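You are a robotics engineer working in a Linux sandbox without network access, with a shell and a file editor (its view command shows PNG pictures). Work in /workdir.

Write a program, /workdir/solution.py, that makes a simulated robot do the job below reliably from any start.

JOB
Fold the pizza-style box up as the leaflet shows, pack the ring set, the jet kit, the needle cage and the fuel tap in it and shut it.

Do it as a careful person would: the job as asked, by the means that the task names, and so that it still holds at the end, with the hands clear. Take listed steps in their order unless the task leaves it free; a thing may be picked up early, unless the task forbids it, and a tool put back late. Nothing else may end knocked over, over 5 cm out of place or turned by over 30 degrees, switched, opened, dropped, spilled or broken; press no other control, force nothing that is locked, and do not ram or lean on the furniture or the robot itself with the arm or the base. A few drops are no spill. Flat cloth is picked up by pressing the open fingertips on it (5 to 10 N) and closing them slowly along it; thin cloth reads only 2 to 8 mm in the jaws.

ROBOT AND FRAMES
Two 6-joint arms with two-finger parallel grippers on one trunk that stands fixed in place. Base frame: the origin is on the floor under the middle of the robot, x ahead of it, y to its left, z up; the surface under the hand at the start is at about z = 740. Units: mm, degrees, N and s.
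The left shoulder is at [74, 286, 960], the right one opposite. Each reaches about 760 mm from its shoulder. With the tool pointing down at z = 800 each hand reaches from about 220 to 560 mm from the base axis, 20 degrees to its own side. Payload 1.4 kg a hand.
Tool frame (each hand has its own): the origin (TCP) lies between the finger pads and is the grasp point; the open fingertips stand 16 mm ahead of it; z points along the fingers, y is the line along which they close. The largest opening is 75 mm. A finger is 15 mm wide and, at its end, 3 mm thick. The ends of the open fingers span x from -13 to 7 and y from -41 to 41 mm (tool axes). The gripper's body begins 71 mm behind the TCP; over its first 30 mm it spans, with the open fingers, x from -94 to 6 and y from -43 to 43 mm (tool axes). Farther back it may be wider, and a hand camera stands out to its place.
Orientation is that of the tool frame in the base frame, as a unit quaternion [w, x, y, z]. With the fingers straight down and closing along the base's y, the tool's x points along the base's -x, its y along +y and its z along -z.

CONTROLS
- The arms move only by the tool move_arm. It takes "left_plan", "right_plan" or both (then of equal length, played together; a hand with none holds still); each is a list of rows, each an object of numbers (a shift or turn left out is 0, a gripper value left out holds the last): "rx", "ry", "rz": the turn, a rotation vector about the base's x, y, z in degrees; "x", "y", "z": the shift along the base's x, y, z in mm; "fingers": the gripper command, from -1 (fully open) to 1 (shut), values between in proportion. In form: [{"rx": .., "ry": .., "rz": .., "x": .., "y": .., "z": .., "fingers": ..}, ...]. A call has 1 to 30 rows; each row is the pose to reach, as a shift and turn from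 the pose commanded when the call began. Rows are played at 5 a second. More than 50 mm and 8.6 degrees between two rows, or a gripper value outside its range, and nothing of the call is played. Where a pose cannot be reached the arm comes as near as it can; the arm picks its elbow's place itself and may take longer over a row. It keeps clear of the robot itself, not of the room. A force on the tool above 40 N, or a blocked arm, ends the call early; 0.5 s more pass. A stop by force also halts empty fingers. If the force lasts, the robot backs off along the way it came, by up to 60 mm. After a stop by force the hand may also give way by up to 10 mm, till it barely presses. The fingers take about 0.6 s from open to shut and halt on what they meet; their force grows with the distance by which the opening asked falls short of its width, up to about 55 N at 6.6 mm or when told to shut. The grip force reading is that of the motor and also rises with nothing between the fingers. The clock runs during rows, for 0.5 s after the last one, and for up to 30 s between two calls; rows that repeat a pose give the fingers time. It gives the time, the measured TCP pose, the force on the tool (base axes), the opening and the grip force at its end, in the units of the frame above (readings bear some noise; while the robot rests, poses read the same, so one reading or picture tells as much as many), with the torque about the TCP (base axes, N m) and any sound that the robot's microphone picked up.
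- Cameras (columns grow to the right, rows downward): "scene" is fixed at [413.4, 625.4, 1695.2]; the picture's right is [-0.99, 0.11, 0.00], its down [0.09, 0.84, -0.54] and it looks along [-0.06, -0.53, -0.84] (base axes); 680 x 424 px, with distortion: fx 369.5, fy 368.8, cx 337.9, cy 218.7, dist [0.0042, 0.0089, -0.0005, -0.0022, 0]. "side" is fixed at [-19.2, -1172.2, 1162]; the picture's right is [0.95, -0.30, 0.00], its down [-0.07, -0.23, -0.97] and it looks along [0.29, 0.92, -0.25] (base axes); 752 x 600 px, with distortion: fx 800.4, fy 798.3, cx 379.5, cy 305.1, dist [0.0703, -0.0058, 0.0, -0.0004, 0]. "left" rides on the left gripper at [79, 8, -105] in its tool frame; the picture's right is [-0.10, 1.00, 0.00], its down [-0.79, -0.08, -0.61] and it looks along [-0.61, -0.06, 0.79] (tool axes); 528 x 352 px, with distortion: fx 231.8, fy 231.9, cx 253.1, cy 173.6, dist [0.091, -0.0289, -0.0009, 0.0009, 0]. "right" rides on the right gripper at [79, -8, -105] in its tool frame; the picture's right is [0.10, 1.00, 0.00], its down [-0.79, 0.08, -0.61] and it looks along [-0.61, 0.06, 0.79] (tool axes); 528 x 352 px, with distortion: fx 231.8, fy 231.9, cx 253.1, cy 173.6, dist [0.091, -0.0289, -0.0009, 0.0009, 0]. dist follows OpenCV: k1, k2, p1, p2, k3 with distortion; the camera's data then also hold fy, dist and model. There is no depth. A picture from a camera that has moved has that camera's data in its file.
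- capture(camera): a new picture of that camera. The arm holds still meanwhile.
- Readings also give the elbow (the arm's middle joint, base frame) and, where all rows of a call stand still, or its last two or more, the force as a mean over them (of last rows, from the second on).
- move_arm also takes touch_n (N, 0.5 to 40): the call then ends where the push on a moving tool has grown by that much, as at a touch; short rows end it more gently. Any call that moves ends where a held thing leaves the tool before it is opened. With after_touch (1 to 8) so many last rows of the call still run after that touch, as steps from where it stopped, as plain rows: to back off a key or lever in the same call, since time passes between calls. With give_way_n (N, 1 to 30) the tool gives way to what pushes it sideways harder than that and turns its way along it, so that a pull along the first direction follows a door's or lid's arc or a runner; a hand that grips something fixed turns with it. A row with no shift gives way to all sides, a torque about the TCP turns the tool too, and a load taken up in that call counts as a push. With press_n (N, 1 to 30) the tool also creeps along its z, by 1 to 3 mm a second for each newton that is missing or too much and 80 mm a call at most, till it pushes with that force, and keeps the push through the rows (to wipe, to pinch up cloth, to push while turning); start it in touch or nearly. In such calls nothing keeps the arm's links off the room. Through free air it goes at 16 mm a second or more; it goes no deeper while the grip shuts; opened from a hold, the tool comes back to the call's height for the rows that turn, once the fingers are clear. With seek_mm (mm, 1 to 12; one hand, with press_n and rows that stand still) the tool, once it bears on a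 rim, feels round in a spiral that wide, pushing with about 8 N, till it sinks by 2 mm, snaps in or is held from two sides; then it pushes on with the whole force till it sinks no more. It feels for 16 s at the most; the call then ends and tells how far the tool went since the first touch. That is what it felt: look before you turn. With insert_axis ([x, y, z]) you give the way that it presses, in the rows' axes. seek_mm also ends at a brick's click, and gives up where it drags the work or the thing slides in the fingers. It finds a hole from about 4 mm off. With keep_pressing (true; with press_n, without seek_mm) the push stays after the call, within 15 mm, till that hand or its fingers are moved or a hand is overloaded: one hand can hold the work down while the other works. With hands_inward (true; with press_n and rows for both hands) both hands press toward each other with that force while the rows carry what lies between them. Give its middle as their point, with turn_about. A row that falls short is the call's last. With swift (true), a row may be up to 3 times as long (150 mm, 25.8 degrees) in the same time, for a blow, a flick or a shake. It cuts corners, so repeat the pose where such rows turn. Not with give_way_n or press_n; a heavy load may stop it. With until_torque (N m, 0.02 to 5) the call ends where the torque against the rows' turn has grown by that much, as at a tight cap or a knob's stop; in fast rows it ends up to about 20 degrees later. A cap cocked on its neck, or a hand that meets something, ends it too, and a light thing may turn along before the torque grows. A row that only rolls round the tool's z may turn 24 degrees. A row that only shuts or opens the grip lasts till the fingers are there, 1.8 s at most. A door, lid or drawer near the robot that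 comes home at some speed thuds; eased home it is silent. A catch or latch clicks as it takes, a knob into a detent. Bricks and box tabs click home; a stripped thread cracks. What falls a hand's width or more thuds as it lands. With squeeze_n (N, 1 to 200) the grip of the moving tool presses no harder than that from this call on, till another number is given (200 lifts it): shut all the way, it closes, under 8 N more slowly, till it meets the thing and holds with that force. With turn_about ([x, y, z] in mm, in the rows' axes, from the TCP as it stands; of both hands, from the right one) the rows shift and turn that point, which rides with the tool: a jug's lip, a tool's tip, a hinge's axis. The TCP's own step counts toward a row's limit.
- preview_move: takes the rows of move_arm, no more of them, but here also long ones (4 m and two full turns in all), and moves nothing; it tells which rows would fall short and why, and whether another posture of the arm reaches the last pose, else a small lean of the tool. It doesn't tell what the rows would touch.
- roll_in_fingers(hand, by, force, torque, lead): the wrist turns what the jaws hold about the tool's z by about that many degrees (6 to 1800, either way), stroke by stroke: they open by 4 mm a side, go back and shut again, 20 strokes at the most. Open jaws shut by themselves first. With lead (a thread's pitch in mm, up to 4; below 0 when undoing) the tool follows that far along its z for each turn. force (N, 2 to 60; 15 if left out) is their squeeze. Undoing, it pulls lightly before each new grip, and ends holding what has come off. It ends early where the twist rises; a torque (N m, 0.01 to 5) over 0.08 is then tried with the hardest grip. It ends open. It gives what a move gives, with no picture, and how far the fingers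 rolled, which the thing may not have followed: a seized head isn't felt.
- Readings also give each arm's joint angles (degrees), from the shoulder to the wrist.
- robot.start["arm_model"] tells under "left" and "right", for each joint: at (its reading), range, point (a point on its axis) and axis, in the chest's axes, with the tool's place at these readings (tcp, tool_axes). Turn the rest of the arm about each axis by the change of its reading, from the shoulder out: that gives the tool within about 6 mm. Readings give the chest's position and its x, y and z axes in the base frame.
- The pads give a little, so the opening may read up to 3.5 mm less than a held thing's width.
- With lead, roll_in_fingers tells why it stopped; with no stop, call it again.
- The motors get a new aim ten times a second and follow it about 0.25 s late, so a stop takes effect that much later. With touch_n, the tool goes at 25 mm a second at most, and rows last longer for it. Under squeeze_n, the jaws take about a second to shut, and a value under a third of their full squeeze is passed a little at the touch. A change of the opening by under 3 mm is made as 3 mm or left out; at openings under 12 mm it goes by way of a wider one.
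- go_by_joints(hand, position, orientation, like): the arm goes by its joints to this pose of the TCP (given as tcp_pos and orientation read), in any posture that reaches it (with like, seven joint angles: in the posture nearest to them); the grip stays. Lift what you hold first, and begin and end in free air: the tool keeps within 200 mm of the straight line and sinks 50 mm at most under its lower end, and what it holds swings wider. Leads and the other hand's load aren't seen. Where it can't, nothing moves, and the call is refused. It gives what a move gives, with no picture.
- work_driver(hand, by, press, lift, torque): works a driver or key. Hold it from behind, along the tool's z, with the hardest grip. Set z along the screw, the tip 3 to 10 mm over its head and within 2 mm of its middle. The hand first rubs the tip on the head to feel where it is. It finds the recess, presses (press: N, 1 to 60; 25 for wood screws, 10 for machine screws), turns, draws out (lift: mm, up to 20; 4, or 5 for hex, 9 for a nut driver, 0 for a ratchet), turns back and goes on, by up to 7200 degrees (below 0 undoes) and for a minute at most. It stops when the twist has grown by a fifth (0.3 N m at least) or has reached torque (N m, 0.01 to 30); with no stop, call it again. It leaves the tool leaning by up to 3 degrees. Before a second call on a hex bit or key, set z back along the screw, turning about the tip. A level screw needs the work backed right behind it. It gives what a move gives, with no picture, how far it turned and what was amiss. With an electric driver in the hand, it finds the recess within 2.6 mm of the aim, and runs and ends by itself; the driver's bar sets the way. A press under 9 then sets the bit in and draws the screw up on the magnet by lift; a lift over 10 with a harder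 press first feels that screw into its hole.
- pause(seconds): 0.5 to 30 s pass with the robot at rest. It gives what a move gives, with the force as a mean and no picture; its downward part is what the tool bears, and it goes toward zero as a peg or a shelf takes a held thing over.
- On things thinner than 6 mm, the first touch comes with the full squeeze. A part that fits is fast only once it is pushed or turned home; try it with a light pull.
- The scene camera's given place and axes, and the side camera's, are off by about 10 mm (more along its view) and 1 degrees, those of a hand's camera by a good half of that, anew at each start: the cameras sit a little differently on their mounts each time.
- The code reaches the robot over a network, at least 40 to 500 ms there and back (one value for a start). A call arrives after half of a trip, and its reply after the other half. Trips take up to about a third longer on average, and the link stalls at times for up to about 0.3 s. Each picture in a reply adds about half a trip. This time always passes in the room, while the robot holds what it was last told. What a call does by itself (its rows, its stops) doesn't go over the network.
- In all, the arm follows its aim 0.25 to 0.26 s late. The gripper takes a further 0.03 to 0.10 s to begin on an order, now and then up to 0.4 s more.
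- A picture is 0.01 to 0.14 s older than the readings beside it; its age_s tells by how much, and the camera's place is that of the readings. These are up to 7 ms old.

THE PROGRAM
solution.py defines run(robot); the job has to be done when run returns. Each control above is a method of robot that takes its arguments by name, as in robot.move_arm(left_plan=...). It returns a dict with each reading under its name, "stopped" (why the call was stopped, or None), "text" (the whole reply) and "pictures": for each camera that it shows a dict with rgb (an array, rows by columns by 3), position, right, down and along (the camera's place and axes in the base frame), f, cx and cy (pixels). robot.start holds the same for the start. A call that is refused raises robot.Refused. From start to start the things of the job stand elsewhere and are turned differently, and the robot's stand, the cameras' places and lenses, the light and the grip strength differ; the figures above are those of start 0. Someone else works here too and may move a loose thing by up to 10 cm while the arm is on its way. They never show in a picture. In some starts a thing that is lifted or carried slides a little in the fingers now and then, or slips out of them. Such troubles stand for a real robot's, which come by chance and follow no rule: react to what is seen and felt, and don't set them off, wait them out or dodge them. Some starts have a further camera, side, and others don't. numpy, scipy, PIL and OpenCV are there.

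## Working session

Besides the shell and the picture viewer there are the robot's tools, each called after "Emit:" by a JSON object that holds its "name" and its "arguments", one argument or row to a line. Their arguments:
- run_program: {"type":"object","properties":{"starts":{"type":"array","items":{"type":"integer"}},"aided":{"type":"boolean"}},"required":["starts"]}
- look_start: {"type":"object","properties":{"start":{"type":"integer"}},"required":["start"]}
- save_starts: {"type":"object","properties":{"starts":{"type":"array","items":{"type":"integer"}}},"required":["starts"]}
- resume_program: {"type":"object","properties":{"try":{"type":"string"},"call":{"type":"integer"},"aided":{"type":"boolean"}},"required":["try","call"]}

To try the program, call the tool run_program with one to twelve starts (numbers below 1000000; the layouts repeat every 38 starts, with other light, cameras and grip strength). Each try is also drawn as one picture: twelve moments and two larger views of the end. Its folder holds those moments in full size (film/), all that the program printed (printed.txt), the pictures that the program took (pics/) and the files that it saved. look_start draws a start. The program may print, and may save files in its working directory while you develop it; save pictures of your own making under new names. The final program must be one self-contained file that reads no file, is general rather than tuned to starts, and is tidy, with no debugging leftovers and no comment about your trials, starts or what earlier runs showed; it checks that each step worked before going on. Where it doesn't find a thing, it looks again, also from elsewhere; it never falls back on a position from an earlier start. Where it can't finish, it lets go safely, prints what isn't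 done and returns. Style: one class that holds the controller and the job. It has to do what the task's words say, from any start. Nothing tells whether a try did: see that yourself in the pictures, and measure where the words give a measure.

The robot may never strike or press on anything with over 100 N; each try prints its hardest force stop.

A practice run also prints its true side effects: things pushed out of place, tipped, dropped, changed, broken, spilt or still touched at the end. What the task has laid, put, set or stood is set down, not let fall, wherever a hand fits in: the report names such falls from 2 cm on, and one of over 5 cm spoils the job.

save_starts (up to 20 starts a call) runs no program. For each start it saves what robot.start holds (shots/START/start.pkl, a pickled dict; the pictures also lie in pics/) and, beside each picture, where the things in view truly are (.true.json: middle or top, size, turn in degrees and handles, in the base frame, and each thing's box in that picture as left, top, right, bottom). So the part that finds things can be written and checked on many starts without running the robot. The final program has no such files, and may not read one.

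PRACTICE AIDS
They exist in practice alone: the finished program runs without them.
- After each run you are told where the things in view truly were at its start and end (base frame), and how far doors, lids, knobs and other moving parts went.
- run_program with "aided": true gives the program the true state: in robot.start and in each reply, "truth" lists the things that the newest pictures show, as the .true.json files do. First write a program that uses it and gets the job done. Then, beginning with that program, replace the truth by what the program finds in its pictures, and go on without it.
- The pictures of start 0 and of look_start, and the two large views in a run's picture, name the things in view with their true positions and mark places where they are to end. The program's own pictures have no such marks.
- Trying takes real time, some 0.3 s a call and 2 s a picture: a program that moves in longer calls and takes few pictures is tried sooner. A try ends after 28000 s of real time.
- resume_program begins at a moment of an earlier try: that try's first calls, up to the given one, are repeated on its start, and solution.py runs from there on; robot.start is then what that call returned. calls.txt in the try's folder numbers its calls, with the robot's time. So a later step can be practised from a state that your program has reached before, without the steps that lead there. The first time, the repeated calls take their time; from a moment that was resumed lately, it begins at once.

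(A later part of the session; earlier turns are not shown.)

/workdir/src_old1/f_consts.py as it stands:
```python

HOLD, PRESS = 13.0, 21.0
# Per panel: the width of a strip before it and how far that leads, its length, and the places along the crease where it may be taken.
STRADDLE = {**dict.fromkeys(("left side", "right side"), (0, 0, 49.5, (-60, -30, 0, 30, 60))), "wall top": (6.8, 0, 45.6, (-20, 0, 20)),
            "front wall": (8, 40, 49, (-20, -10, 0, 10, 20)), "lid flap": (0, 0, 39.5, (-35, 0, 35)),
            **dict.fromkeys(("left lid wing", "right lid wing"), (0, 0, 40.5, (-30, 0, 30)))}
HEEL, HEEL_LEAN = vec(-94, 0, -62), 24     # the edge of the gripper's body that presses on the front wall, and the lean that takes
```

```bash
cd /workdir; ls; wc -l src/*; cat src/i_parts.py
```

```text
__pycache__
build.sh
core.py
dev.py
e1.py
ed.py
geo0.py
lg.sh
lib.py
log.txt
mkbatch.sh
mont.py
ov.sh
pics
rect0.py
rect1.py
runs
shots
show.sh
sim.py
sol.py
solution.py
src
src_old1
start0
t_body.py
t_body2.py
t_body3.py
t_cal.py
t_d5.py
t_ear.py
t_edge.py
t_edge2.py
t_edge3.py
t_edge4.py
t_edge5.py
t_ekf.py
t_env.py
t_far.py
t_fing.py
t_fing2.py
t_fit.py
t_give.py
t_heel.py
t_id.py
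t_id2.py
t_id3.py
t_id4.py
t_id5.py
t_it.py
t_lost.py
t_map.py
t_map2.py
t_p2.py
t_p3.py
t_part.py
t_part2.py
t_part3.py
t_pick.py
t_pick2.py
t_pose.py
t_prev.py
t_prev2.py
t_raw.py
t_reach.py
t_regain.py
t_slot.py
t_srv.py
t_str.py
t_tab.py
t_worst.py
v
vis.py
x.py
   230 src/a_model.py
   221 src/b_vision.py
   292 src/c_control.py
   294 src/d_look.py
   345 src/e_fold.py
    19 src/f_consts.py
   136 src/g_front.py
   118 src/h_lid.py
   208 src/i_parts.py
    81 src/j_job.py
   166 src/old_e_fold.txt
    34 src/old_iron.txt
  2144 total

    # ------------------------------------------------------------ the parts

    def part_grip(self, place, way, lean, short, level=0):
        """The pose that holds a part whose underside lies at a place, so far short of its middle and over the table."""
        heading = rz(place[2] + way)
        R = heading @ ry(-lean) @ DOWN
        p = vec(*place[:2], 0) - R @ PAD - heading[:, 0] * short
        p[2] = TABLE + level + np.interp(lean, (45, 53), (2, 13)) - (R @ fingertip(R, -UP))[2]
        return self.in_box(p, R)

    def sight(self, name, highs=(0,)):
        """Seeks a part in a new picture, with a liking for its last place; gives the fit, the place, and by which of these heights
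        the right hand is higher than it reads, as told by the part's size."""
        view, last, found = self.view("right", self.capture("right")), self.parts.get(name, np.zeros(3)), [(0, None, 0)]
        for high in highs:
            place, score = find_part((*view[:-1], view[-1] + UP * (high + 2)), name, self.table)
            if score:
                found.append((score - high ** 2 / 1e4 + 0.08 * (np.linalg.norm((place - last)[:2]) < 25), place, high))
        return max(found, key=lambda sighting: sighting[0])

    def seek(self, name):
        """Looks for a part where it was last, and then all over its half of the table."""
        last, sightings = [self.parts[name][:2]] if name in self.parts else [], []
        for spot in last + [(320, -340), (240, -430), (480, -380), (620, -220), (470, -140), (310, -140), (230, -150), (400, 20)]:
            spot, obstacles, options = self.in_box(vec(*spot, TABLE), DOWN)[0], [self.obstacles()], []
            for R, cost in self.leanings("right", spot, range(-30, 51, 10), range(-90, 91, 30)):
                score, path = self.rate("right", [(spot - R[:, 2] * 145, R)], OPEN, obstacles)
                options += [(score - 4 * cost, path[0])] * int(score > 4)
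            if options:
                self.travel("right", self.choose(options, name), OPEN)
                sightings.append(self.sight(name, (-12, 0))[:2])
                if sightings[-1][0] > SURE:
                    break
        self.parts[name] = self.choose([sighting for sighting in sightings if sighting[0] > LIKELY], f"find the {name}")

    def packed(self, name):
        """Whether a part was last seen within the box's walls."""
        return name in self.parts and abs(self.in_box(vec(*self.parts[name][:2], TABLE), DOWN)[0]).max() < 72

    def plan_move(self, name, targets, level, failed):
        """How to grip a part, its width there, the opening for it, and the pose and the place, of these (cost, place) targets, where to set it down."""
        (length, width, _), obstacles, options, floor = PARTS[name][0], [self.obstacles({}, [name])], [], CARD * self.packed(name)
        for way, lean, short in product(range(0, 360, 90), (*range(-30, 41, 10), 45, 49, 53), (0, 13)):
            size = length if way % 180 else width
            if level and size > width + 5 or short and lean < 40:
                continue
            for opening, skew in product((OPEN, size + 14)[:1 + (size < 58)], (0, -12, 12, -24, 24)[:1 if size > 62 else 5]):
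                p, R = self.part_grip(self.parts[name], way + skew, lean, short, floor)
                score, path = self.rate("right", [(p + UP * z, R) for z in (0, 25, 60)], opening, obstacles)
                if score > 0:
                    score = min(score, 8) - (OPEN - opening) / 2 - sum(8 for grip in failed if abs(grip[0] - way) < 45 and grip[1] == lean)
                    break
            else:
                continue
            for cost, place in targets:
                ends = []
                for swing in (0, 180) if level else (-way,):
                    p, R = self.part_grip(place, way + swing - (way % 180 if level else 0), lean, short, level)
                    room, end = self.rate("right", [(p, R), (p + UP * (66 if level else 30), R)], size + 10, obstacles)
                    if room > 0:
                        total = score + min(room, 6) - cost - abs(lean - 10) / 10 - abs(skew) / 5 - (size - width) / 3 - short / 4
                        plan = (way + skew, lean, short), size, opening, (p, R), place + (0, 0, swing * (not level))
                        ends.append((total - abs(end[0] - path[0]).max() / 60, plan))
                options += ends
                if ends:
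                    break
        return self.choose(options, name) if options else None

    def move_part(self, name, targets, level=0, goes=8):
        """Takes a part to the first of some places that can be reached; False if none can."""
        failed = []
        for _ in range(goes):
            if name not in self.parts:
                self.seek(name)
            if level and np.linalg.norm((self.parts[name] - targets()[0][1])[:2]) < 15:
                return True
            plan, before, floor = self.plan_move(name, targets(), level, failed), self.parts[name], CARD * self.packed(name)
            if plan is None:
                return False
            grip, size, opening, end, place = plan
            (p, R), hover = self.part_grip(before, *grip), 52 + max(grip[1], 0) * 0.6 + 6 * floor
            if not self.travel("right", self.nearest("right", p + UP * hover, R), OPEN):
                failed.append(grip)
                continue
            score, seen, high = self.sight(name, range(-18, 7, 6))
            if score < SURE:
                failed.append(grip)
                self.seek(name)
                continue
            self.parts[name] = seen
            period = 90 if PARTS[name][0][0] == PARTS[name][0][1] else 180
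            change = seen - before
            change[2] = (change[2] + period / 2) % period - period / 2
            if np.linalg.norm(change / (25, 25, 15)) > 1:
                continue
            p, R = self.part_grip(before + change, *grip, floor - 0.7 * high)
            heights = np.array((42, 30, 22, 15, 9, 4, 0)) + np.r_[6 * floor, 8 * floor, 4 * floor, np.zeros(4)]
            self.steer("right", [(p + UP * z, R) for z in heights], [opening] * 7, [np.zeros(6)] * 7, (2,))
            if -6 < self.grip("right", 0, 25) - size < 6:
                try:
                    arrived = self.carry(name, end, level or floor)
                except Unfinished:
                    self.travel("right", self.nearest("right", p + UP * 30, R))
                    self.set_down((p, R), size)
                    raise
                if arrived:
                    self.set_down(end, size)
                    self.parts[name] = place
                    score, seen, _ = self.sight(name)
                    if score > LIKELY and np.linalg.norm((seen - place)[:2]) < 50:
                        return True
                    self.seek(name)
                    if self.packed(name) or not level:
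                        return True
                    continue
            failed.append(grip)
            (p, R), _ = self.pose("right"), self.grip("right", opening)
            self.follow("right", [(p + UP * z, R) for z in (15, 35, 55)], free=True)
            self.parts[name] = vec(*self.arm("right")[0][:2], before[2])
            self.seek(name)
        raise Unfinished(f"pick up the {name}")

    def carry(self, name, end, boxed):
        """Carries what the right hand holds to over a pose, low but clear of the other parts and the walls; False if it slips out."""
        (p, R), width, goal = self.pose("right", self.aim["right"]), self.width("right"), self.nearest("right", *end)
        n = 3 + int(max(np.linalg.norm(end[0] - p) / 30, abs(goal - self.aim["right"]).max() / 7))
        others = [self.in_box(vec(*place[:2], TABLE), DOWN)[0][:2] for other, place in self.parts.items() if other != name]
        poses = [(p + UP * 15, R)]
        for at, q in zip(np.linspace(p, end[0], n), np.linspace(self.aim["right"], goal, n)):
            high = np.interp(cdist([at[:2]], np.reshape(others, (-1, 2))).min(initial=999), (65, 110), (47, 32))
            if boxed:
                high = max(high, np.interp(box_distance(at[:2], -90, 90), (60, 110), (66, 32)))
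            poses.append((at + UP * high, self.pose("right", q)[1]))
        poses.append((end[0] + UP * (42 if boxed else 32), end[1]))
        self.make_room("right", [self.nearest("right", *pose) for pose in poses])
        there = self.follow("right", poses, rest=2, free=True)
        for _ in range(3):
            if abs(self.width("right") - width) > 5:
                return False
            if there and (abs(end[0][:2]).max() > 90 or self.look("right")):
                break
            there = self.travel("right", self.nearest("right", *poses[-1]))
        return abs(self.width("right") - width) < 5

    def set_down(self, end, size):
        (p, R), high = end, self.pose("right")[0][2] - end[0][2]
        heights = [high, *np.arange(high - 4, 14, -12), 11, 6, 1, -2]
        self.steer("right", [(p + UP * z, R) for z in heights], [0] * len(heights), [np.zeros(6)] * len(heights), (2,))
        self.grip("right", min(size + 10, OPEN))
        p, R = self.pose("right")
        self.follow("right", [(p + UP * z, R) for z in (8, 25, 50, 75)], free=True)

    def standing(self, place):
        """A score for how well the box, at a place, lies on the table and keeps clear of the leaflet's foot."""
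        rim = np.vstack([points @ R.T + shift for points, R, shift in zip(RIMS, *frames(self.angles()))])[::3]
        ahead, aside = (self.leaflet[self.leaflet[:, 2] == TABLE, :2] - place[:2] - (rim @ rz(place[2]).T)[:, None, :2]).T
        gap = np.where(abs(aside) < 12, ahead, np.hypot(ahead, aside)).min(initial=40)
        return gap / 2 - max(0, self.table[0] + 90 - place[0]) / 3

    def station(self, name):
        """The place for the box that suits a stage of the work."""
        if name in self.stations:
            return self.stations[name]
        (near, far), options = np.array(STATIONS[name], float), []
        for x, swing in product(range(350, 451, 5), (0, -4, 4, 8)):
            place = near + (far - near) * (x - near[0]) / (far[0] - near[0]) + (0, 0, swing)
            options.append((self.standing(place) - abs(x - near[0]) / 15 - abs(swing) / 2, place))
        return self.choose(options, "find a place for the box")

    def in_way(self, places):
        """How deep places lie in the room that the blank needs on its way to its first station and there."""
        depths = []
        for x, y, swing in np.linspace(self.state[PLACE], self.station("front"), 5)[1:]:
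            local = (places - (x, y)) @ rz(swing)[:2, :2]
            depths.append(np.minimum(200 - abs(local[..., 0]), local[..., 1] + np.interp(abs(local[..., 0]), (130, 200), (310, 215))))
        return np.max(depths, 0)

    def free_places(self, name, cost):
        """Places where a part can stand free on the table, the cheapest first."""
        places = self.room[(self.room < (680, 0)).all(1)]
        others = [place[:2] for other, place in self.parts.items() if other != name]
        places = places[(cdist(places, np.reshape(others, (-1, 2))).min(1, initial=99) > 76) & (cdist(places, self.leaflet[:, :2]).min(1, initial=99) > 70)]
        costs = cost(places)
        return [(costs[i], vec(*places[i], atan(places[i, 1] + 300, places[i, 0] - 60))) for i in np.argsort(costs)[:40]]

    def clear_way(self):
        """Sets the parts that lie where the box is folded aside."""
        def cost(places):
            return np.maximum(self.in_way(places) + 10, 0) / 2 + abs(np.linalg.norm(places - (60, -300), axis=1) - 300) / 60 + places[:, 1] / 100

        for name in sorted(PARTS, key=lambda n: self.parts.get(n, (0, 0))[1]):
            if name not in self.parts or self.in_way(self.parts[name][:2]) > 0:
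                self.move_part(name, lambda: self.free_places(name, cost))

    def pack(self, name):
        def slot():
            origin, axes = self.box()
            return [(0, vec(*(origin + axes @ (*PARTS[name][3], 0))[:2], self.state[5] + 90))]

        def cost(places):
            return np.linalg.norm(places - self.state[:2] - (0, -260), axis=1) / 30

        for _ in range(2):
            if self.move_part(name, slot, CARD) or self.packed(name):
                return
            self.move_part(name, lambda: self.free_places(name, cost))
        raise Unfinished(f"reach the {name}")
```

```bash
cd /workdir; cat src/h_lid.py; cat src/j_job.py; cat src/f_consts.py
```

```text
    def raise_lid(self):
        """Takes the lid by its flap and stands it up with the back wall."""
        hand, flap = "left", self.angles()["lid flap"]
        steps = [(a, 8 * min(1, a / 40), max(60, flap - a)) for a in np.linspace(0, 64, 13)]

        def poses(grip):
            return [self.edge_grip("lid flap", *grip, f, f - 90, 16, {"back wall": wall, "lid": lid}) for wall, lid, f in steps]

        def ways():
            obstacles = [self.obstacles(dict(zip(("back wall", "lid", "lid flap"), step)), ["lid flap", "lid"]) for step in steps[::6]]
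            scores = {grip: self.rate(hand, poses(grip)[::6], 20, obstacles)[0] for grip in product((-1, 1), range(-30, 31, 15), (0,))}
            return [(score - abs(grip[1]) / 10, grip) for grip, score in scores.items() if score > 0]

        grip = self.within_reach(ways, "reach the lid's flap")
        self.hold_down("right", vec(0, -45, CARD), rx(20) @ DOWN)
        if self.take_wall(hand, "lid flap", grip):
            self.follow(hand, poses(grip)[1:], rest=2)
            self.follow(hand, poses(grip)[-2:4:-1])
        p, R = self.pose(hand)
        self.follow(hand, [(p - R[:, 2] * z, R) for z in (0, 0, 15, 35, 55)], 30, free=True, squeeze_n=200)
        for name, angle, spread in (("back wall", 18, 8), ("lid", 2, 4), ("lid flap", 64, 6)):
            self.expect(name, angle, spread)
        self.look(hand, [{"back wall": a} for a in (0, 35)])

    def pointer(self, tip, tilt, roll):
        """The pose whose fingertips lie at a place, pointing down and by the tilt toward the lid's crease."""
        R = rx(tilt) @ rz(roll) @ DOWN
        return tip - R @ (0, 0, TIP), R

    def on_lid(self, wall, lid, reach, off):
        """The place so far along the lid from its crease and so far off its outer face."""
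        middle, _, out, up = crease("lid", {"back wall": wall})
        return middle + (out * cos(lid) + up * sin(lid)) * reach + (out * sin(lid) - up * cos(lid)) * (off + CARD / 2)

    def pusher(self, total, low=65, off=0):
        """The pose that pushes on the lid's back when the two creases add up to an angle; once the lid is up, so far from its crease."""
        wall = np.interp(total, (0, 40, 115), (0, 40, 90))
        reach = np.interp(total, (20, 45, 75), (148, 120, low))
        tip = self.on_lid(wall, total - wall, reach, off + np.interp(total, (20, 50), (12, 3)))
        return self.pointer(tip, -np.interp(total, (25, 45, 80, 130), (58, 65, 65, 30)), 0)

    def get_behind(self):
        """Puts the left hand's fingers under the lid's end."""
        p, R = self.pusher(12, off=9)
        self.travel("left", self.nearest("left", p + (0, 45, 5), R), 0)
        self.go("left", p, R, free=True)

    def stand_lid(self, low):
        """Pushes the back wall upright, so that it and the lid stay well up."""
        if self.holder != "right":
            self.hold_down("right", vec(0, -45, CARD), rx(20) @ DOWN)
        self.get_behind()
        self.follow("left", [self.pusher(a, low) for a in np.linspace(18, 116, 14)])
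        p, R = self.pusher(12, off=9)
        self.follow("left", [self.pusher(a, low) for a in np.linspace(110, 18, 11)] + [(p, R), (p + (0, 45, 5), R)], free=True)
        self.let_go()
        p, R = self.pose("right")
        self.follow("right", [(p + UP * 25, R), (p + (0, 10, 60), R), (p + (0, 30, 90), R)], rest=2, free=True)
        self.doubt(PLACE, (4, 4, 1.5))
        self.expect("back wall", 33, 7)
        self.expect("lid", 3, 5)
        self.look("right", [{"back wall": wall, "lid": lid} for wall, lid in ((15, 2), (15, 28), (30, 28))])

    def clamp(self, lid, width=OPEN, behind=0):
        """The pose with one fingertip on the lid and, when wide open, the other so far behind the back wall."""
        front = self.on_lid(90, lid, 65 - behind, 2)
        R = rx(-np.degrees(np.arccos((96 + behind - front[1]) / OPEN)) if width == OPEN else -38) @ DOWN
        return front - R @ (0, -width / 2, TIP), R

    def lower_lid(self, low, behind):
        """Pushes the lid over while the right hand stops the box; True if it came down till the flap hangs before the box."""
        self.get_behind()
        self.holder = "left"
        if not self.approach("right", *self.pointer(vec(0, -115, 45), 50, 0), 0):
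            return False
        self.go("right", *self.pointer(vec(0, -97, 36), 50, 0), free=True)
        self.follow("left", [self.pusher(a, low) for a in np.linspace(18, 122, 14)])
        lids, widths = (38, 44, 50, 55, 60, 64, 68, 70, 72), (20, 40, 60, *[OPEN] * 6)
        steps = zip(lids, widths, behind * vec(0, 0.4, 0.8, 1, 1, 1, 0.8, 0.4, 0))
        self.follow("left", [self.clamp(*step) for step in steps], widths)
        self.follow("right", [self.pointer(vec(0, y, z), tilt, 0) for y, z, tilt in ((-105, 42, 45), (-115, 55, 37), (-115, 62, 30), (-110, 62, 25))], free=True)
        return self.pose("left")[0][2] < self.clamp(72)[0][2] + 13

    def tuck_flap(self):
        """Steers the flap in behind the front wall with the right hand while the left one presses the lid down."""
        self.steer("right", [self.pointer(vec(0, y, 62), 25, 0) for y in (-100, -90, -82, -76, -74)], [0] * 5,
                   [vec(0, f, 0, 0, 0, TIP) for f in (0, 1.2, 2.4, 4, 4)], (3,))
        self.follow("left", [self.clamp(a) for a in (75, 78, 81)], load=[vec(0, 0, -f, 0, -37, TIP) for f in (3, 6, 9)])
        self.go("right", *self.pointer(vec(0, -120, 85), 25, 0), load=np.zeros(6))
        self.follow("left", [self.clamp(a) for a in (84, 87, 90)], load=vec(0, 0, -9, 0, -37, TIP))
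        self.go("right", *self.pointer(vec(0, -70, 80), 20, 0))
        poses, loads = self.landing(self.pointer(vec(0, -70, 53), 20, 0), vec(0, 0, TIP), 14, 22)
        self.follow("right", poses, load=loads, rest=3)
        self.unclamp()
        self.follow("right", [self.pointer(vec(0, -70 - z, 53 + z), 20, 0) for z in (0, 0, 10, 30, 60)], load=np.zeros(6))

    def unclamp(self):
        """Takes the left hand off the lid, up and back."""
        (p, R), self.holder = self.pose("left", self.aim["left"]), None
        self.follow("left", [(p + vec(0, 0.4 + z / 200, 1) * z, R) for z in (0, 5, 15, 30, 60, 95, 130)], load=np.zeros(6), rest=3)

    def shut(self):
        for low, behind in ((65, 10), (55, 18), (45, 18)):
            self.slide("lid", 2.5)
            if self.lower_lid(low, behind):
                self.tuck_flap()
            elif self.holder:
                self.unclamp()
            self.travel("right", self.nearest("right", *self.pointer(vec(0, -110, 150), 20, 0)), 40)
            self.doubt(PLACE, (5, 8, 2))
            for name, angle in (("back wall", 87), ("lid", 90), ("lid flap", 88)):
                self.expect(name, angle, 10)
            sprung = [(87, 90, 20), (87, 78, 70), *((wall, lid, 70) for wall in (25, 40, 60) for lid in (5, 30, 50))]
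            self.look("right", [dict(zip(("back wall", "lid", "lid flap"), angles)) for angles in sprung])
            if min(self.angles()["back wall"], self.angles()["lid"]) > 82 and self.angles()["lid flap"] > 60:
                return
        raise Unfinished("shut the lid")

    # ------------------------------------------------------------ the job

    def fold_sides(self):
        sides = list(SIDES[::1 if self.state[0] > 385 else -1])
        try:
            self.fold_flat(sides[0], 76, "front")
        except Unfinished:
            sides.reverse()
            self.fold_flat(sides[0], 76, "front")
        for side in sides[::-1]:
            self.fold_flat(side, 76, "front")

    def turn_front_ears(self):
        self.slide("front")
        for ear in ("right front ear", "left front ear"):
            self.turn_ear(ear, 71, 100)

    def turn_back_ears(self):
        for ear, slack in (("right back ear", 1), ("left back ear", 1.5)):
            self.slide(ear, slack)
            self.turn_ear(ear, 86, 100)

    def fold_wings(self):
        for name, goal in (("lid flap", 80), ("left lid wing", 90), ("right lid wing", 90)):
            self.fold_flat(name, goal, "back")

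    def lift_lid(self):
        self.slide("lid")
        for low in (65, 65, 45, 35, 35):
            wall, lid = self.angles()["back wall"], self.angles()["lid"]
            if wall + lid < 10:
                self.raise_lid()
            else:
                self.stand_lid(low)
                if self.angles()["back wall"] > 24:
                    return
        raise Unfinished("stand the back wall and the lid up")

    def pack_parts(self):
        for name in PARTS:
            self.pack(name)

    def retire(self):
        """Lets go of the card and takes both hands well clear."""
        self.let_go()
        for hand in HANDS:
            if 1.2 < self.width(hand) < 10:
                self.grip(hand, 30)
            self.park(hand)

    def attempt(self, *actions):
        """Does these actions and tells whether they came to their end."""
        try:
            for action in actions:
                action()
            return True
        except Exception as trouble:
            print("Could not", trouble if isinstance(trouble, Unfinished) else f"go on: {trouble!r}")
            return False

    def steps(self):
        return {"find the blank and the parts": self.survey, "make room for the blank": self.clear_way,
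                "fold the sides up": self.fold_sides, "turn the front ears in": self.turn_front_ears,
                "fold and lock the front wall": self.fold_front, "turn the back ears in": self.turn_back_ears,
                "fold the lid's wings and flap": self.fold_wings, "raise the back wall and the lid": self.lift_lid,
                "pack the parts": self.pack_parts, "shut the box": self.shut}

    def work(self):
        """Takes the steps in their order; one that fails is taken once more after a new look at the box."""
        left = self.steps()
        for words, step in self.steps().items():
            if not (self.attempt(step) or self.attempt(self.search, step)):
                break
            del left[words]
        self.attempt(self.retire)
        print("Not done: " + "; ".join(left) + "." if left else "The box is folded, packed and shut.")


def run(robot):
    BoxPacker(robot).work()

HOLD, PRESS = 13.0, 21.0
# Per panel: the width of a strip before it, its length, and the places along the crease where it may be taken.
STRADDLE = {**dict.fromkeys(("left side", "right side"), (0, 49.5, (-60, -30, 0, 30, 60))), "wall top": (6.8, 45.6, (-20, 0, 20)),
            "lid flap": (0, 41, (-35, 0, 35)), **dict.fromkeys(("left lid wing", "right lid wing"), (0, 41, (-30, 0, 30)))}
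HEEL, HEEL_LEAN = vec(-94, 0, -62), 24     # the edge of the gripper's body that presses on the front wall, and the lean that takes

SURE, LIKELY = 0.68, 0.44                   # the fits from which a part counts as found, and as worth a closer look
# Where the left and the right hand look at the table from: place and roll.
STANCES = (((250, 210, 1000, 0), (250, -260, 1000, 0)), ((400, 120, 950, -30), (420, -230, 930, 20)),
           ((330, 330, 960, 20), (330, -380, 940, -15)), ((200, 180, 980, -20), (195, -420, 980, -10)))
# Ways to lift a flat panel: the inner fingertip's distance from the crease, the tool's tilt, its push inward, and where the load lies.
STYLES = ((14, -3, 4, (0.18, 0.3)), (52, -2.4, 0, (0.18, 0.3)), (52, -2.4, 4, (0.2, 0.3, 0.4)))
PAD = vec(-3, 0, 7)                         # the middle of what the fingers hold a part with
# Where the box is best worked on, near to and far from the robot.
STATIONS = {"front": ((365, -55, 10), (445, -145, -6)), "back": ((380, 85, -6), (445, 140, 1)), "lid": ((380, 10, -8), (445, 0, -8)),
            "right back ear": ((380, 85, -4), (445, 45, 12)), "left back ear": ((380, 85, -6), (445, 60, -14))}
SIDES = ("left side", "right side")
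FRONT = ("front wall", "wall top", "inner wall", "left front ear", "right front ear")
```

```bash
cd /workdir; cat src/b_vision.py; cat ed.py; cat build.sh mkbatch.sh; cat sim.py | head -80
```

```text
# ---------------------------------------------------------------- pictures

CAMERA_AXES = {h: turn(turn_of(np.array([[-0.098 * s, 0.995, 0], [-0.786, -0.077 * s, -0.613], [-0.61, -0.06 * s, 0.79]]).T))
               for h, s in SIDE.items()}
# Colours, as bounds on their hues less those of the table.
BLUE, BROWN, WHITE = ((-0.16, -0.05, -0.6), (0.13, 0.05, 0.45)), ((0.55, -0.03, -1), (1.1, 0.11, 0.7)), ((0.2, -0.06, 0.25), (0.56, 0.08, 9))
SHADED_BLUE = ((-0.16, -0.07, -1.1), (0.16, 0.07, 0.45))
# name: size, the colour of the body, the colour of the label, the place in the box
PARTS = {
    "ring set": ((54, 54, 18), WHITE, ((0.6, -9, -0.6), (9, -0.15, 0.6)), (-30, 42)),
    "jet kit": ((60, 42, 20), ((0.1, -0.1, -9), (0.45, 0.06, -0.3)), ((-9, -9, -0.7), (-0.2, -0.05, 0.3)), (37, 35)),
    "needle cage": ((45, 40, 20), ((0.45, 0, -0.9), (0.95, 0.16, 9)), ((0.1, 0.14, -0.4), (0.85, 9, 0.7)), (37, -34)),
    "fuel tap": ((66, 46, 21), WHITE, ((1.05, 0.18, -0.3), (9, 9, 0.9)), (-33, -30)),
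}
FINGER_OUTLINE = np.array([(6, 23, -48.5), (6, 20, -40), (6, 15.8, -30.4), (6, 10.7, -18.3), (6, 7.8, -11), (6, 6.1, -3.2),
                           (6, 3, 15.5), (6, 0, 16.3), (-4.6, 0, 16.3), (-11, 0, 10.2), (-22, 0, -3.8), (-33, 0, -22)])


def project(pic, points, R, c):
    """Pixels of points for a camera with the axes R at c."""
    local = (points - c) @ R
    x, y = (local[..., i] / np.maximum(local[..., 2], 1e-3) for i in (0, 1))
    k1, k2, p1, p2, _ = pic["dist"]
    r2 = np.minimum(x * x + y * y, 2.6)
    g = 1 + k1 * r2 + k2 * r2 * r2
    return np.stack([(x * g + 2 * p1 * x * y + p2 * (r2 + 2 * x * x)) * pic["f"] + pic["cx"],
                     (y * g + p1 * (r2 + 2 * y * y) + 2 * p2 * x * y) * pic["fy"] + pic["cy"]], -1)


def sample(image, pixels):
    flat = pixels.reshape(len(pixels), -1, 2).astype(np.float32)
    values = cv2.remap(image, flat[..., 0], flat[..., 1], cv2.INTER_LINEAR, borderMode=cv2.BORDER_REPLICATE)
    return values.reshape(*pixels.shape[:-1], *image.shape[2:])


def peaks(values, at, span):
    """Place and height of each row's best peak, with a liking for the middle."""
    rows, best = np.arange(len(values)), np.argmax(values * np.exp(-0.5 * (at / span) ** 2), 1)
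    j = np.clip(best, 1, len(at) - 2)
    a, b, c = values[rows, j - 1], values[rows, j], values[rows, j + 1]
    shift = np.clip(0.5 * (a - c) / np.minimum(a - 2 * b + c, -1e-6), -1, 1)
    return at[j] + (at[1] - at[0]) * shift, np.where((j == best) & (b >= a) & (b >= c), b, 0)


def inside(outline, points):
    a, b = np.asarray(outline, float), np.roll(outline, -1, 0)
    x, y = points[:, :1], points[:, 1:2]
    with np.errstate(all="ignore"):
        crossed = x < a[:, 0] + (y - a[:, 1]) * (b[:, 0] - a[:, 0]) / (b[:, 1] - a[:, 1])
    return (((a[:, 1] > y) != (b[:, 1] > y)) & crossed).sum(1) % 2 == 1


def cast(axes, shifts, c, points):
    """The first panel (or -1) on each ray from c, and its distance as a share of the point's."""
    share, hit = np.full(len(points), np.inf), np.full(len(points), -1)
    for i, (R, shift) in enumerate(zip(axes, shifts)):
        eye, ray = (c - shift) @ R, (points - c) @ R
        with np.errstate(all="ignore"):
            s = (CARD * (eye[2] > CARD / 2) - eye[2]) / ray[:, 2]
            at = eye[:2] + ray[:, :2] * s[:, None]
            near = np.flatnonzero((s > 0) & (s < share) & (at > LOW[i, :2]).all(1) & (at < HIGH[i, :2]).all(1))
        near = near[inside(OUTLINES[i], at[near])]
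        for slot in SLOTS if i == 0 else ():
            near = near[~inside(slot, at[near])]
        share[near], hit[near] = s[near], i
    return hit, share


def edge_samples():
    """Points along the panels' outlines and the creases: panel, place, direction and kind."""
    rows, lines = [], []
    for name in CREASES:
        _, middle, axis, outline = PANELS[name]
        ends = [(vec(*p) - middle) @ axis for p in outline if abs((vec(*p) - middle) @ (-axis[1], axis[0])) < 0.1]
        lines.append(middle + np.outer(np.arange(min(ends), max(ends)), axis))
        if name not in ("wall top", "inner wall"):
            rows += [(NAMES.index(name), *p, *axis, GROOVE) for p in lines[-1][7:-6:9]]
    for i, outline in [*enumerate(OUTLINES), *((0, np.array(slot[::-1], float)) for slot in SLOTS)]:
        for a, b in zip(outline, np.roll(outline, -1, 0)):
            length = np.linalg.norm(b - a)
            n = int((length - 2) / 5)
            for p in (a + unit(b - a) * (1.5 + (k + 0.5) / n * (length - 3)) for k in range(n)):
                rows.append((i, *p, *unit(b - a), FOLD if cdist([p], np.vstack(lines)).min() < 1 else CUT))
    rows = np.array(rows)
    return rows[:, 0].astype(int), rows[:, 1:3], rows[:, 3:5], rows[:, 5]


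CUT, FOLD, GROOVE = range(3)
EDGE_PANEL, EDGE_AT, EDGE_WAY, EDGE_KIND = edge_samples()
RIMS = [np.insert(EDGE_AT[EDGE_PANEL == i], 2, CARD / 2, 1) for i in range(len(NAMES))]


def camera_mount(pic, hand, width):
    """A hand camera's axes and place in the tool frame, from the fingers' outline, and the share that fits."""
    light = cv2.GaussianBlur(np.log(pic["rgb"].astype(np.float32).max(2) + 20), (0, 0), 0.7)
    rows = []
    for s in (-1, 1):
        outline = FINGER_OUTLINE[2:-1] * (1, s, 1) + (0, s * width / 2, 0)
        for a, b in zip(outline, outline[1:]):
            n = max(3, int(np.linalg.norm(b - a) / 2))
            rows += [(*(a + (b - a) * (k + 0.5) / n), *unit(b - a), s) for k in range(n)]
    points, ways, signs = np.split(np.array(rows), [3, 6], 1)

    def pose(x):
        return turn(x[3:]) @ CAMERA_AXES[hand], vec(79, 8 * SIDE[hand], -105) + x[:3]

    def seen(x):
        u = project(pic, points, *pose(x))
        return u, unit(project(pic, points + ways, *pose(x)) - u)[:, ::-1] * (-1, 1) * signs

    grid = [np.r_[CAMERA_AXES[hand] @ d, 0, 0, 0] for d in product(*[np.arange(-12, 13, step) for step in (1.5, 1.5, 4)])]
    u, normal = np.array([project(pic, points, *pose(x)) for x in grid]), seen(np.zeros(6))[1]
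    x = grid[np.argmax(np.minimum(sample(light, u + 2 * normal) - sample(light, u - 2 * normal), 0.4).sum(1))]
    prior = np.diag(vec(6, 6, 6, 0.3, 0.3, 0.3) ** -2)
    for span in (4, 3, 2):
        (u, normal), at = seen(x), np.arange(-span - 1, span + 1.1, 0.5)
        profile = np.exp(sample(light, u[:, None] + normal[:, None] * at[:, None]))
        offset, height = peaks(profile[:, 4:] - profile[:, :-4], at[2:-2], span)
        found = u + normal * offset[:, None]
        for _ in range(3):
            miss, *nudged = (((project(pic, points, *pose(x + e)) - found) * normal).sum(1)[height > 6]
                             for e in np.vstack([np.zeros(6), np.eye(6) * 0.05]))
            J, weight = (np.array(nudged) - miss).T / 0.05, 2 / (1 + (miss / 0.7) ** 2)
            x = x - np.linalg.solve(J.T @ (J * weight[:, None]) + prior, J.T @ (weight * miss) + prior @ x)
    return pose(x), (abs(miss) < 0.8).sum() / len(points)


def own_hand_mask(pic, mount, width):
    """Where a hand camera sees its own fingers and gripper."""
    mask = np.zeros(pic["rgb"].shape[:2], np.uint8)
    shapes = [np.vstack([(6, 24, -70), FINGER_OUTLINE, (-58, 0, -40), (6, 0, -70)]) * (1, s, 1) + (0, s * width / 2, 0) for s in (-1, 1)]
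    shapes.append(np.array([(6, s * y, z) for s in (-1, 1) for y, z in ((66, -66), (66, -85), (60, -100))[::s]]))
    for shape in shapes:
        cv2.fillPoly(mask, [project(pic, shape, *mount).astype(np.int32)], 1)
    mask[315:, 60:470] = 1
    return cv2.dilate(mask, np.ones((7, 7), np.uint8))



def hues(rgb):
    """Logarithmic red over blue, green over the mean of both, and brightness."""
    r, g, b = np.moveaxis(np.log(rgb.astype(np.float32) + 10), -1, 0)
    return np.dstack([r - b, g - (r + b) / 2, (r + g + b) / 3])


def within(values, bounds):
    return ((values > bounds[0]) & (values < bounds[1])).all(-1)


def grid(low, high, step):
    """Places on the table's plane; rows run along x and columns along y."""
    return np.dstack(np.meshgrid(*(np.arange(a, b, step, float) for a, b in zip(low, high)), indexing="ij"))


def shadow(shapes, eye, z, step):
    """The outline that flat shapes cast from an eye on a level plane: a mask, and the place of its first cell."""
    flat = [(eye + (s - eye) * ((z - eye[2]) / np.minimum(s[:, 2:] - eye[2], -40)))[:, :2] for s in shapes]
    low, high = np.vstack(flat).min(0) - 5 * step, np.vstack(flat).max(0) + 5 * step
    mask = np.zeros(np.ceil((high - low) / step).astype(int), np.uint8)
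    for outline in flat:
        cv2.fillPoly(mask, [np.round((outline - low)[:, ::-1] / step * 16).astype(np.int32)], 1, shift=4)
    return mask, low


def overlap(field, mask):
    """The sum of a field under a mask, for each cell that the mask's first cell may lie on."""
    return cv2.filter2D(field.astype(np.float32), -1, mask.astype(np.float32), anchor=(0, 0), borderType=cv2.BORDER_CONSTANT)


def footprint(name, place, margin=0):
    """The corners of a part's underside, for its place (x, y, turn) on the table."""
    half = vec(*PARTS[name][0][:2], 0) / 2 + (margin, margin, 0)
    return half * np.array([(1, 1, 0), (-1, 1, 0), (-1, -1, 0), (1, -1, 0)]) @ rz(place[2]).T + (*place[:2], TABLE)


def top_view(view, places, z):
    """A view's hues at these places of a level plane, and which of them it shows."""
    pic, tones, hidden, R, c = view
    points = np.dstack([places, np.full(places.shape[:2], z)])
    u, local = project(pic, points, R, c), (points - c) @ R
    shown = (np.hypot(local[..., 0], local[..., 1]) < 1.55 * local[..., 2]) & within(u, (1, vec(*hidden.shape[::-1]) - 2))
    return sample(tones, u), shown & (sample(hidden, u) < 0.5)


def find_part(view, name, corner):
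    """A part's place (x, y, turn) beyond the table's corner in a view, and how well its outline and colours fit there."""
    size, body, label, _ = PARTS[name]
    top, best, eye = TABLE + size[2], (None, 0), view[-1]
    places = grid(corner - 10, (800, 300), 2.5)
    tones, shown = top_view(view, places, top)
    seeds = cv2.GaussianBlur((within(tones, label) & shown).astype(np.float32), (0, 0), 5)
    seeds *= np.sqrt(cv2.GaussianBlur((within(tones, body) & shown).astype(np.float32), (0, 0), 8))
    for _ in range(3):
        _, height, _, (column, row) = cv2.minMaxLoc(seeds)
        if height < 0.03:
            break
        cv2.circle(seeds, (column, row), 22, 0, -1)
        seed = places[row, column]
        near = grid(seed - 110, seed + 110, 1.5)
        tones, shown = top_view(view, near, top)
        marked = within(tones, label) * shown
        own = marked | within(tones, body)
        shaded = own | within(tones, (vec(*body[0]) - (0.08, 0, 1.3), body[1])) & ~within(tones, BLUE)
        plain = within(tones, BLUE) | within(tones, BROWN) & ~own
        inner, outer = (0.4 + 0.1 * own + 0.5 * shaded - 1.4 * plain) * shown, (1.0 * plain - 0.5 * own - 0.5 * shaded) * shown

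        def fit(angle, middle):
            foot = footprint(name, (*middle, angle))
            lid = foot + (0, 0, size[2])
            faces = [lid] + [np.array([foot[i - 1], foot[i], lid[i], lid[i - 1]]) for i in range(4)]
            mask, first = shadow(faces, eye, top, 1.5)
            ring = cv2.dilate(mask, np.ones((9, 9), np.uint8)) - mask
            score = (overlap(inner, mask) + 0.7 * overlap(outer, ring)) / (mask.sum() + 0.7 * ring.sum())
            middles = middle + near - first
            _, score, _, (j, i) = cv2.minMaxLoc(score * np.minimum(overlap(marked, mask) / 50, 1) * (middles > corner + 5).all(-1))
            return vec(*middles[i, j], angle), score

        place = max((fit(a, seed) for a in range(0, 180, 10)), key=lambda found: found[1])[0]
        best = max([best] + [fit(place[2] + a, place[:2]) for a in np.arange(-9, 10, 1.5)], key=lambda found: found[1])
    return best
def sub(f,a,b,n=1):
    f='/workdir/src/'+F[f]; t=open(f).read(); assert a in t,(f,a); open(f,'w').write(t.replace(a,b) if n==0 else t.replace(a,b,n))
def cut(f,a,b,new=''):
    f='/workdir/src/'+F[f]; t=open(f).read(); i=t.index(a); j=t.index(b,i) if b else len(t); open(f,'w').write(t[:i]+new+t[j:])
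def add(f,t): open('/workdir/src/'+F[f],'a').write(t)
import os
F={n[0]:n for n in os.listdir('/workdir/src') if n.endswith('.py')}
#!/bin/bash
cd /workdir/src; cat a_model.py f_consts.py b_vision.py c_control.py d_look.py e_fold.py $(ls g_*.py h_*.py i_*.py j_*.py 2>/dev/null) > ../sol.py
#!/bin/bash
# one-file practice version: the program plus the logging wrapper
cd /workdir; ./build.sh
( sed '/^def run(robot):/,$d' sol.py; sed -e '/^from sol import/d' -e 's/^import sol,/import /' dev.py; echo 'def run(robot): Dev(robot).job()' ) > solution.py
python3 -c "import solution"
"""kinematic stand-in for the robot: checks that the planning code runs"""
from dev import *
import glob
class Fake:
    class Refused(Exception): pass
    def __init__(s,n):
        s.start=pickle.load(open(f'/workdir/shots/{n}/start.pkl','rb')); s.start['truth']=[t for f in glob.glob(f'/workdir/shots/{n}/pics/*.true.json') for t in json.load(open(f))['things']]; s.t=0; s.lay=n
class Dry(Dev):
    aid=False; held=3
    def play(s,paths,widths={},loads={},rest=1,**k):
        tag=caller(); s.reply=dict(s.reply); s.robot.r.t+=.8+.2*(rest+max(map(len,paths.values()))); s.reply['t']=s.robot.r.t; s.locked=s.locked or tag=='seat_front'
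        for h,P in paths.items():
            jump=abs(np.diff([s.aim[h],*P],axis=0)).max()
            p,R=forward(h,P[-1])[:2]; s.aim[h]=P[-1]; s.reply[h+'_tcp_pos']=p; s.reply[h+'_orientation']=np.roll(Rotation.from_matrix(R).as_quat(),1)
            if widths.get(h) is not None and tag!='set_down': s.reply[h+'_width']=min(75,np.ravel(widths[h])[-1])
            if h in loads: s.load[h]=np.atleast_2d(loads[h])[-1]
            m=min((np.minimum(q-LIMITS[:,0],LIMITS[:,1]-q)).min() for q in P); g=min(gap_between(balls(h,q),balls(OTHER[h],s.aim[OTHER[h]])) for q in P); O=s.obstacles(); clr=min(s.clearance(h,q,s.width(h),O) for q in P[:-2] or P)
            log(f'{s.robot.r.t:.0f}',tag,h,len(P),s.pose(h)[0].round(),P[-1].round(),'room',round(m),'gap',round(g),'clr',round(clr),'jump',round(jump),'!!'*bool(m<0 or g<15 or jump>30 or tag=='travel' and clr<0))
        return True
    def look(s,*a,**k): s.robot.r.t+=1; return True
    def gauge(s,*a): pass
    def fold_flat(s,name,goal,*a):
        if name=="wall top": s.state[ANGLE[name]]=12
        try: super().fold_flat(name,goal,*a)
        except Unfinished as e:
            if 'reach' in str(e): raise
    def expect(s,n,a,sp): super().expect(n,a+5*(n in STRADDLE or 'ear' in n)*(sp>6),sp)
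    def grip(s,h,w,*a):
        s.reply[h+'_width']=max(w,s.held if caller()=='move_part' else 3); return s.width(h)
    def plan_move(s,*a):
        p=super().plan_move(*a); s.held=p and p[1]; return p
    def sight(s,n,*a): return .9,s.parts[n].copy(),0
    def survey(s):
        s.spread(STANCES[1]); s.load_tab()
    def load_tab(s):
        import os; f=f'/workdir/v/tab{s.robot.r.lay}.pkl'
        s.state[PLACE]=s.tbox(); T=s.robot.truth; s.parts={k:vec(*T[k]['centre'][:2],T[k]['yaw']) for k in PARTS}
        if os.path.exists(f): d=pickle.load(open(f,'rb')); s.table,s.leaflet=d['table'],d['leaflet']
        else: s.table=vec(260 if s.robot.r.lay==29 else 200,min(-400,min(p[1] for p in s.parts.values())-90))
        s.room=d['room'] if os.path.exists(f) and 'room' in d else grid(s.table+45,(700,0),15).reshape(-1,2)
    def snap(s,*a): pass
    trial_sight=trial_over=snap
    def mark(s,n): log('MARK',n,s.state[PLACE],round(s.robot.r.t))
def one(n):
    import os; os.makedirs(f'/tmp/d{n}',exist_ok=True); os.chdir(f'/tmp/d{n}'); open('log.txt','w'); t=time.time(); s=Dry(Fake(n)); s.job()
    L=open('log.txt').read().split('\n'); M=[l for l in L if l.startswith('MARK')]
    return f"{n} {time.time()-t:.0f}s {M[-1] if M else ''} {[l[-400:] for l in L if l.startswith('END')]} !!={[' '.join(l.split()[1:3])+' '+l[l.index('room'):-3] for l in L if l.endswith('!!')][:4]}"
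if __name__=='__main__':
    import sys; from multiprocessing import Pool
    with Pool(2) as p:
        for r in p.imap(one,list(map(int,sys.argv[1:]))): print(r,flush=True)
```

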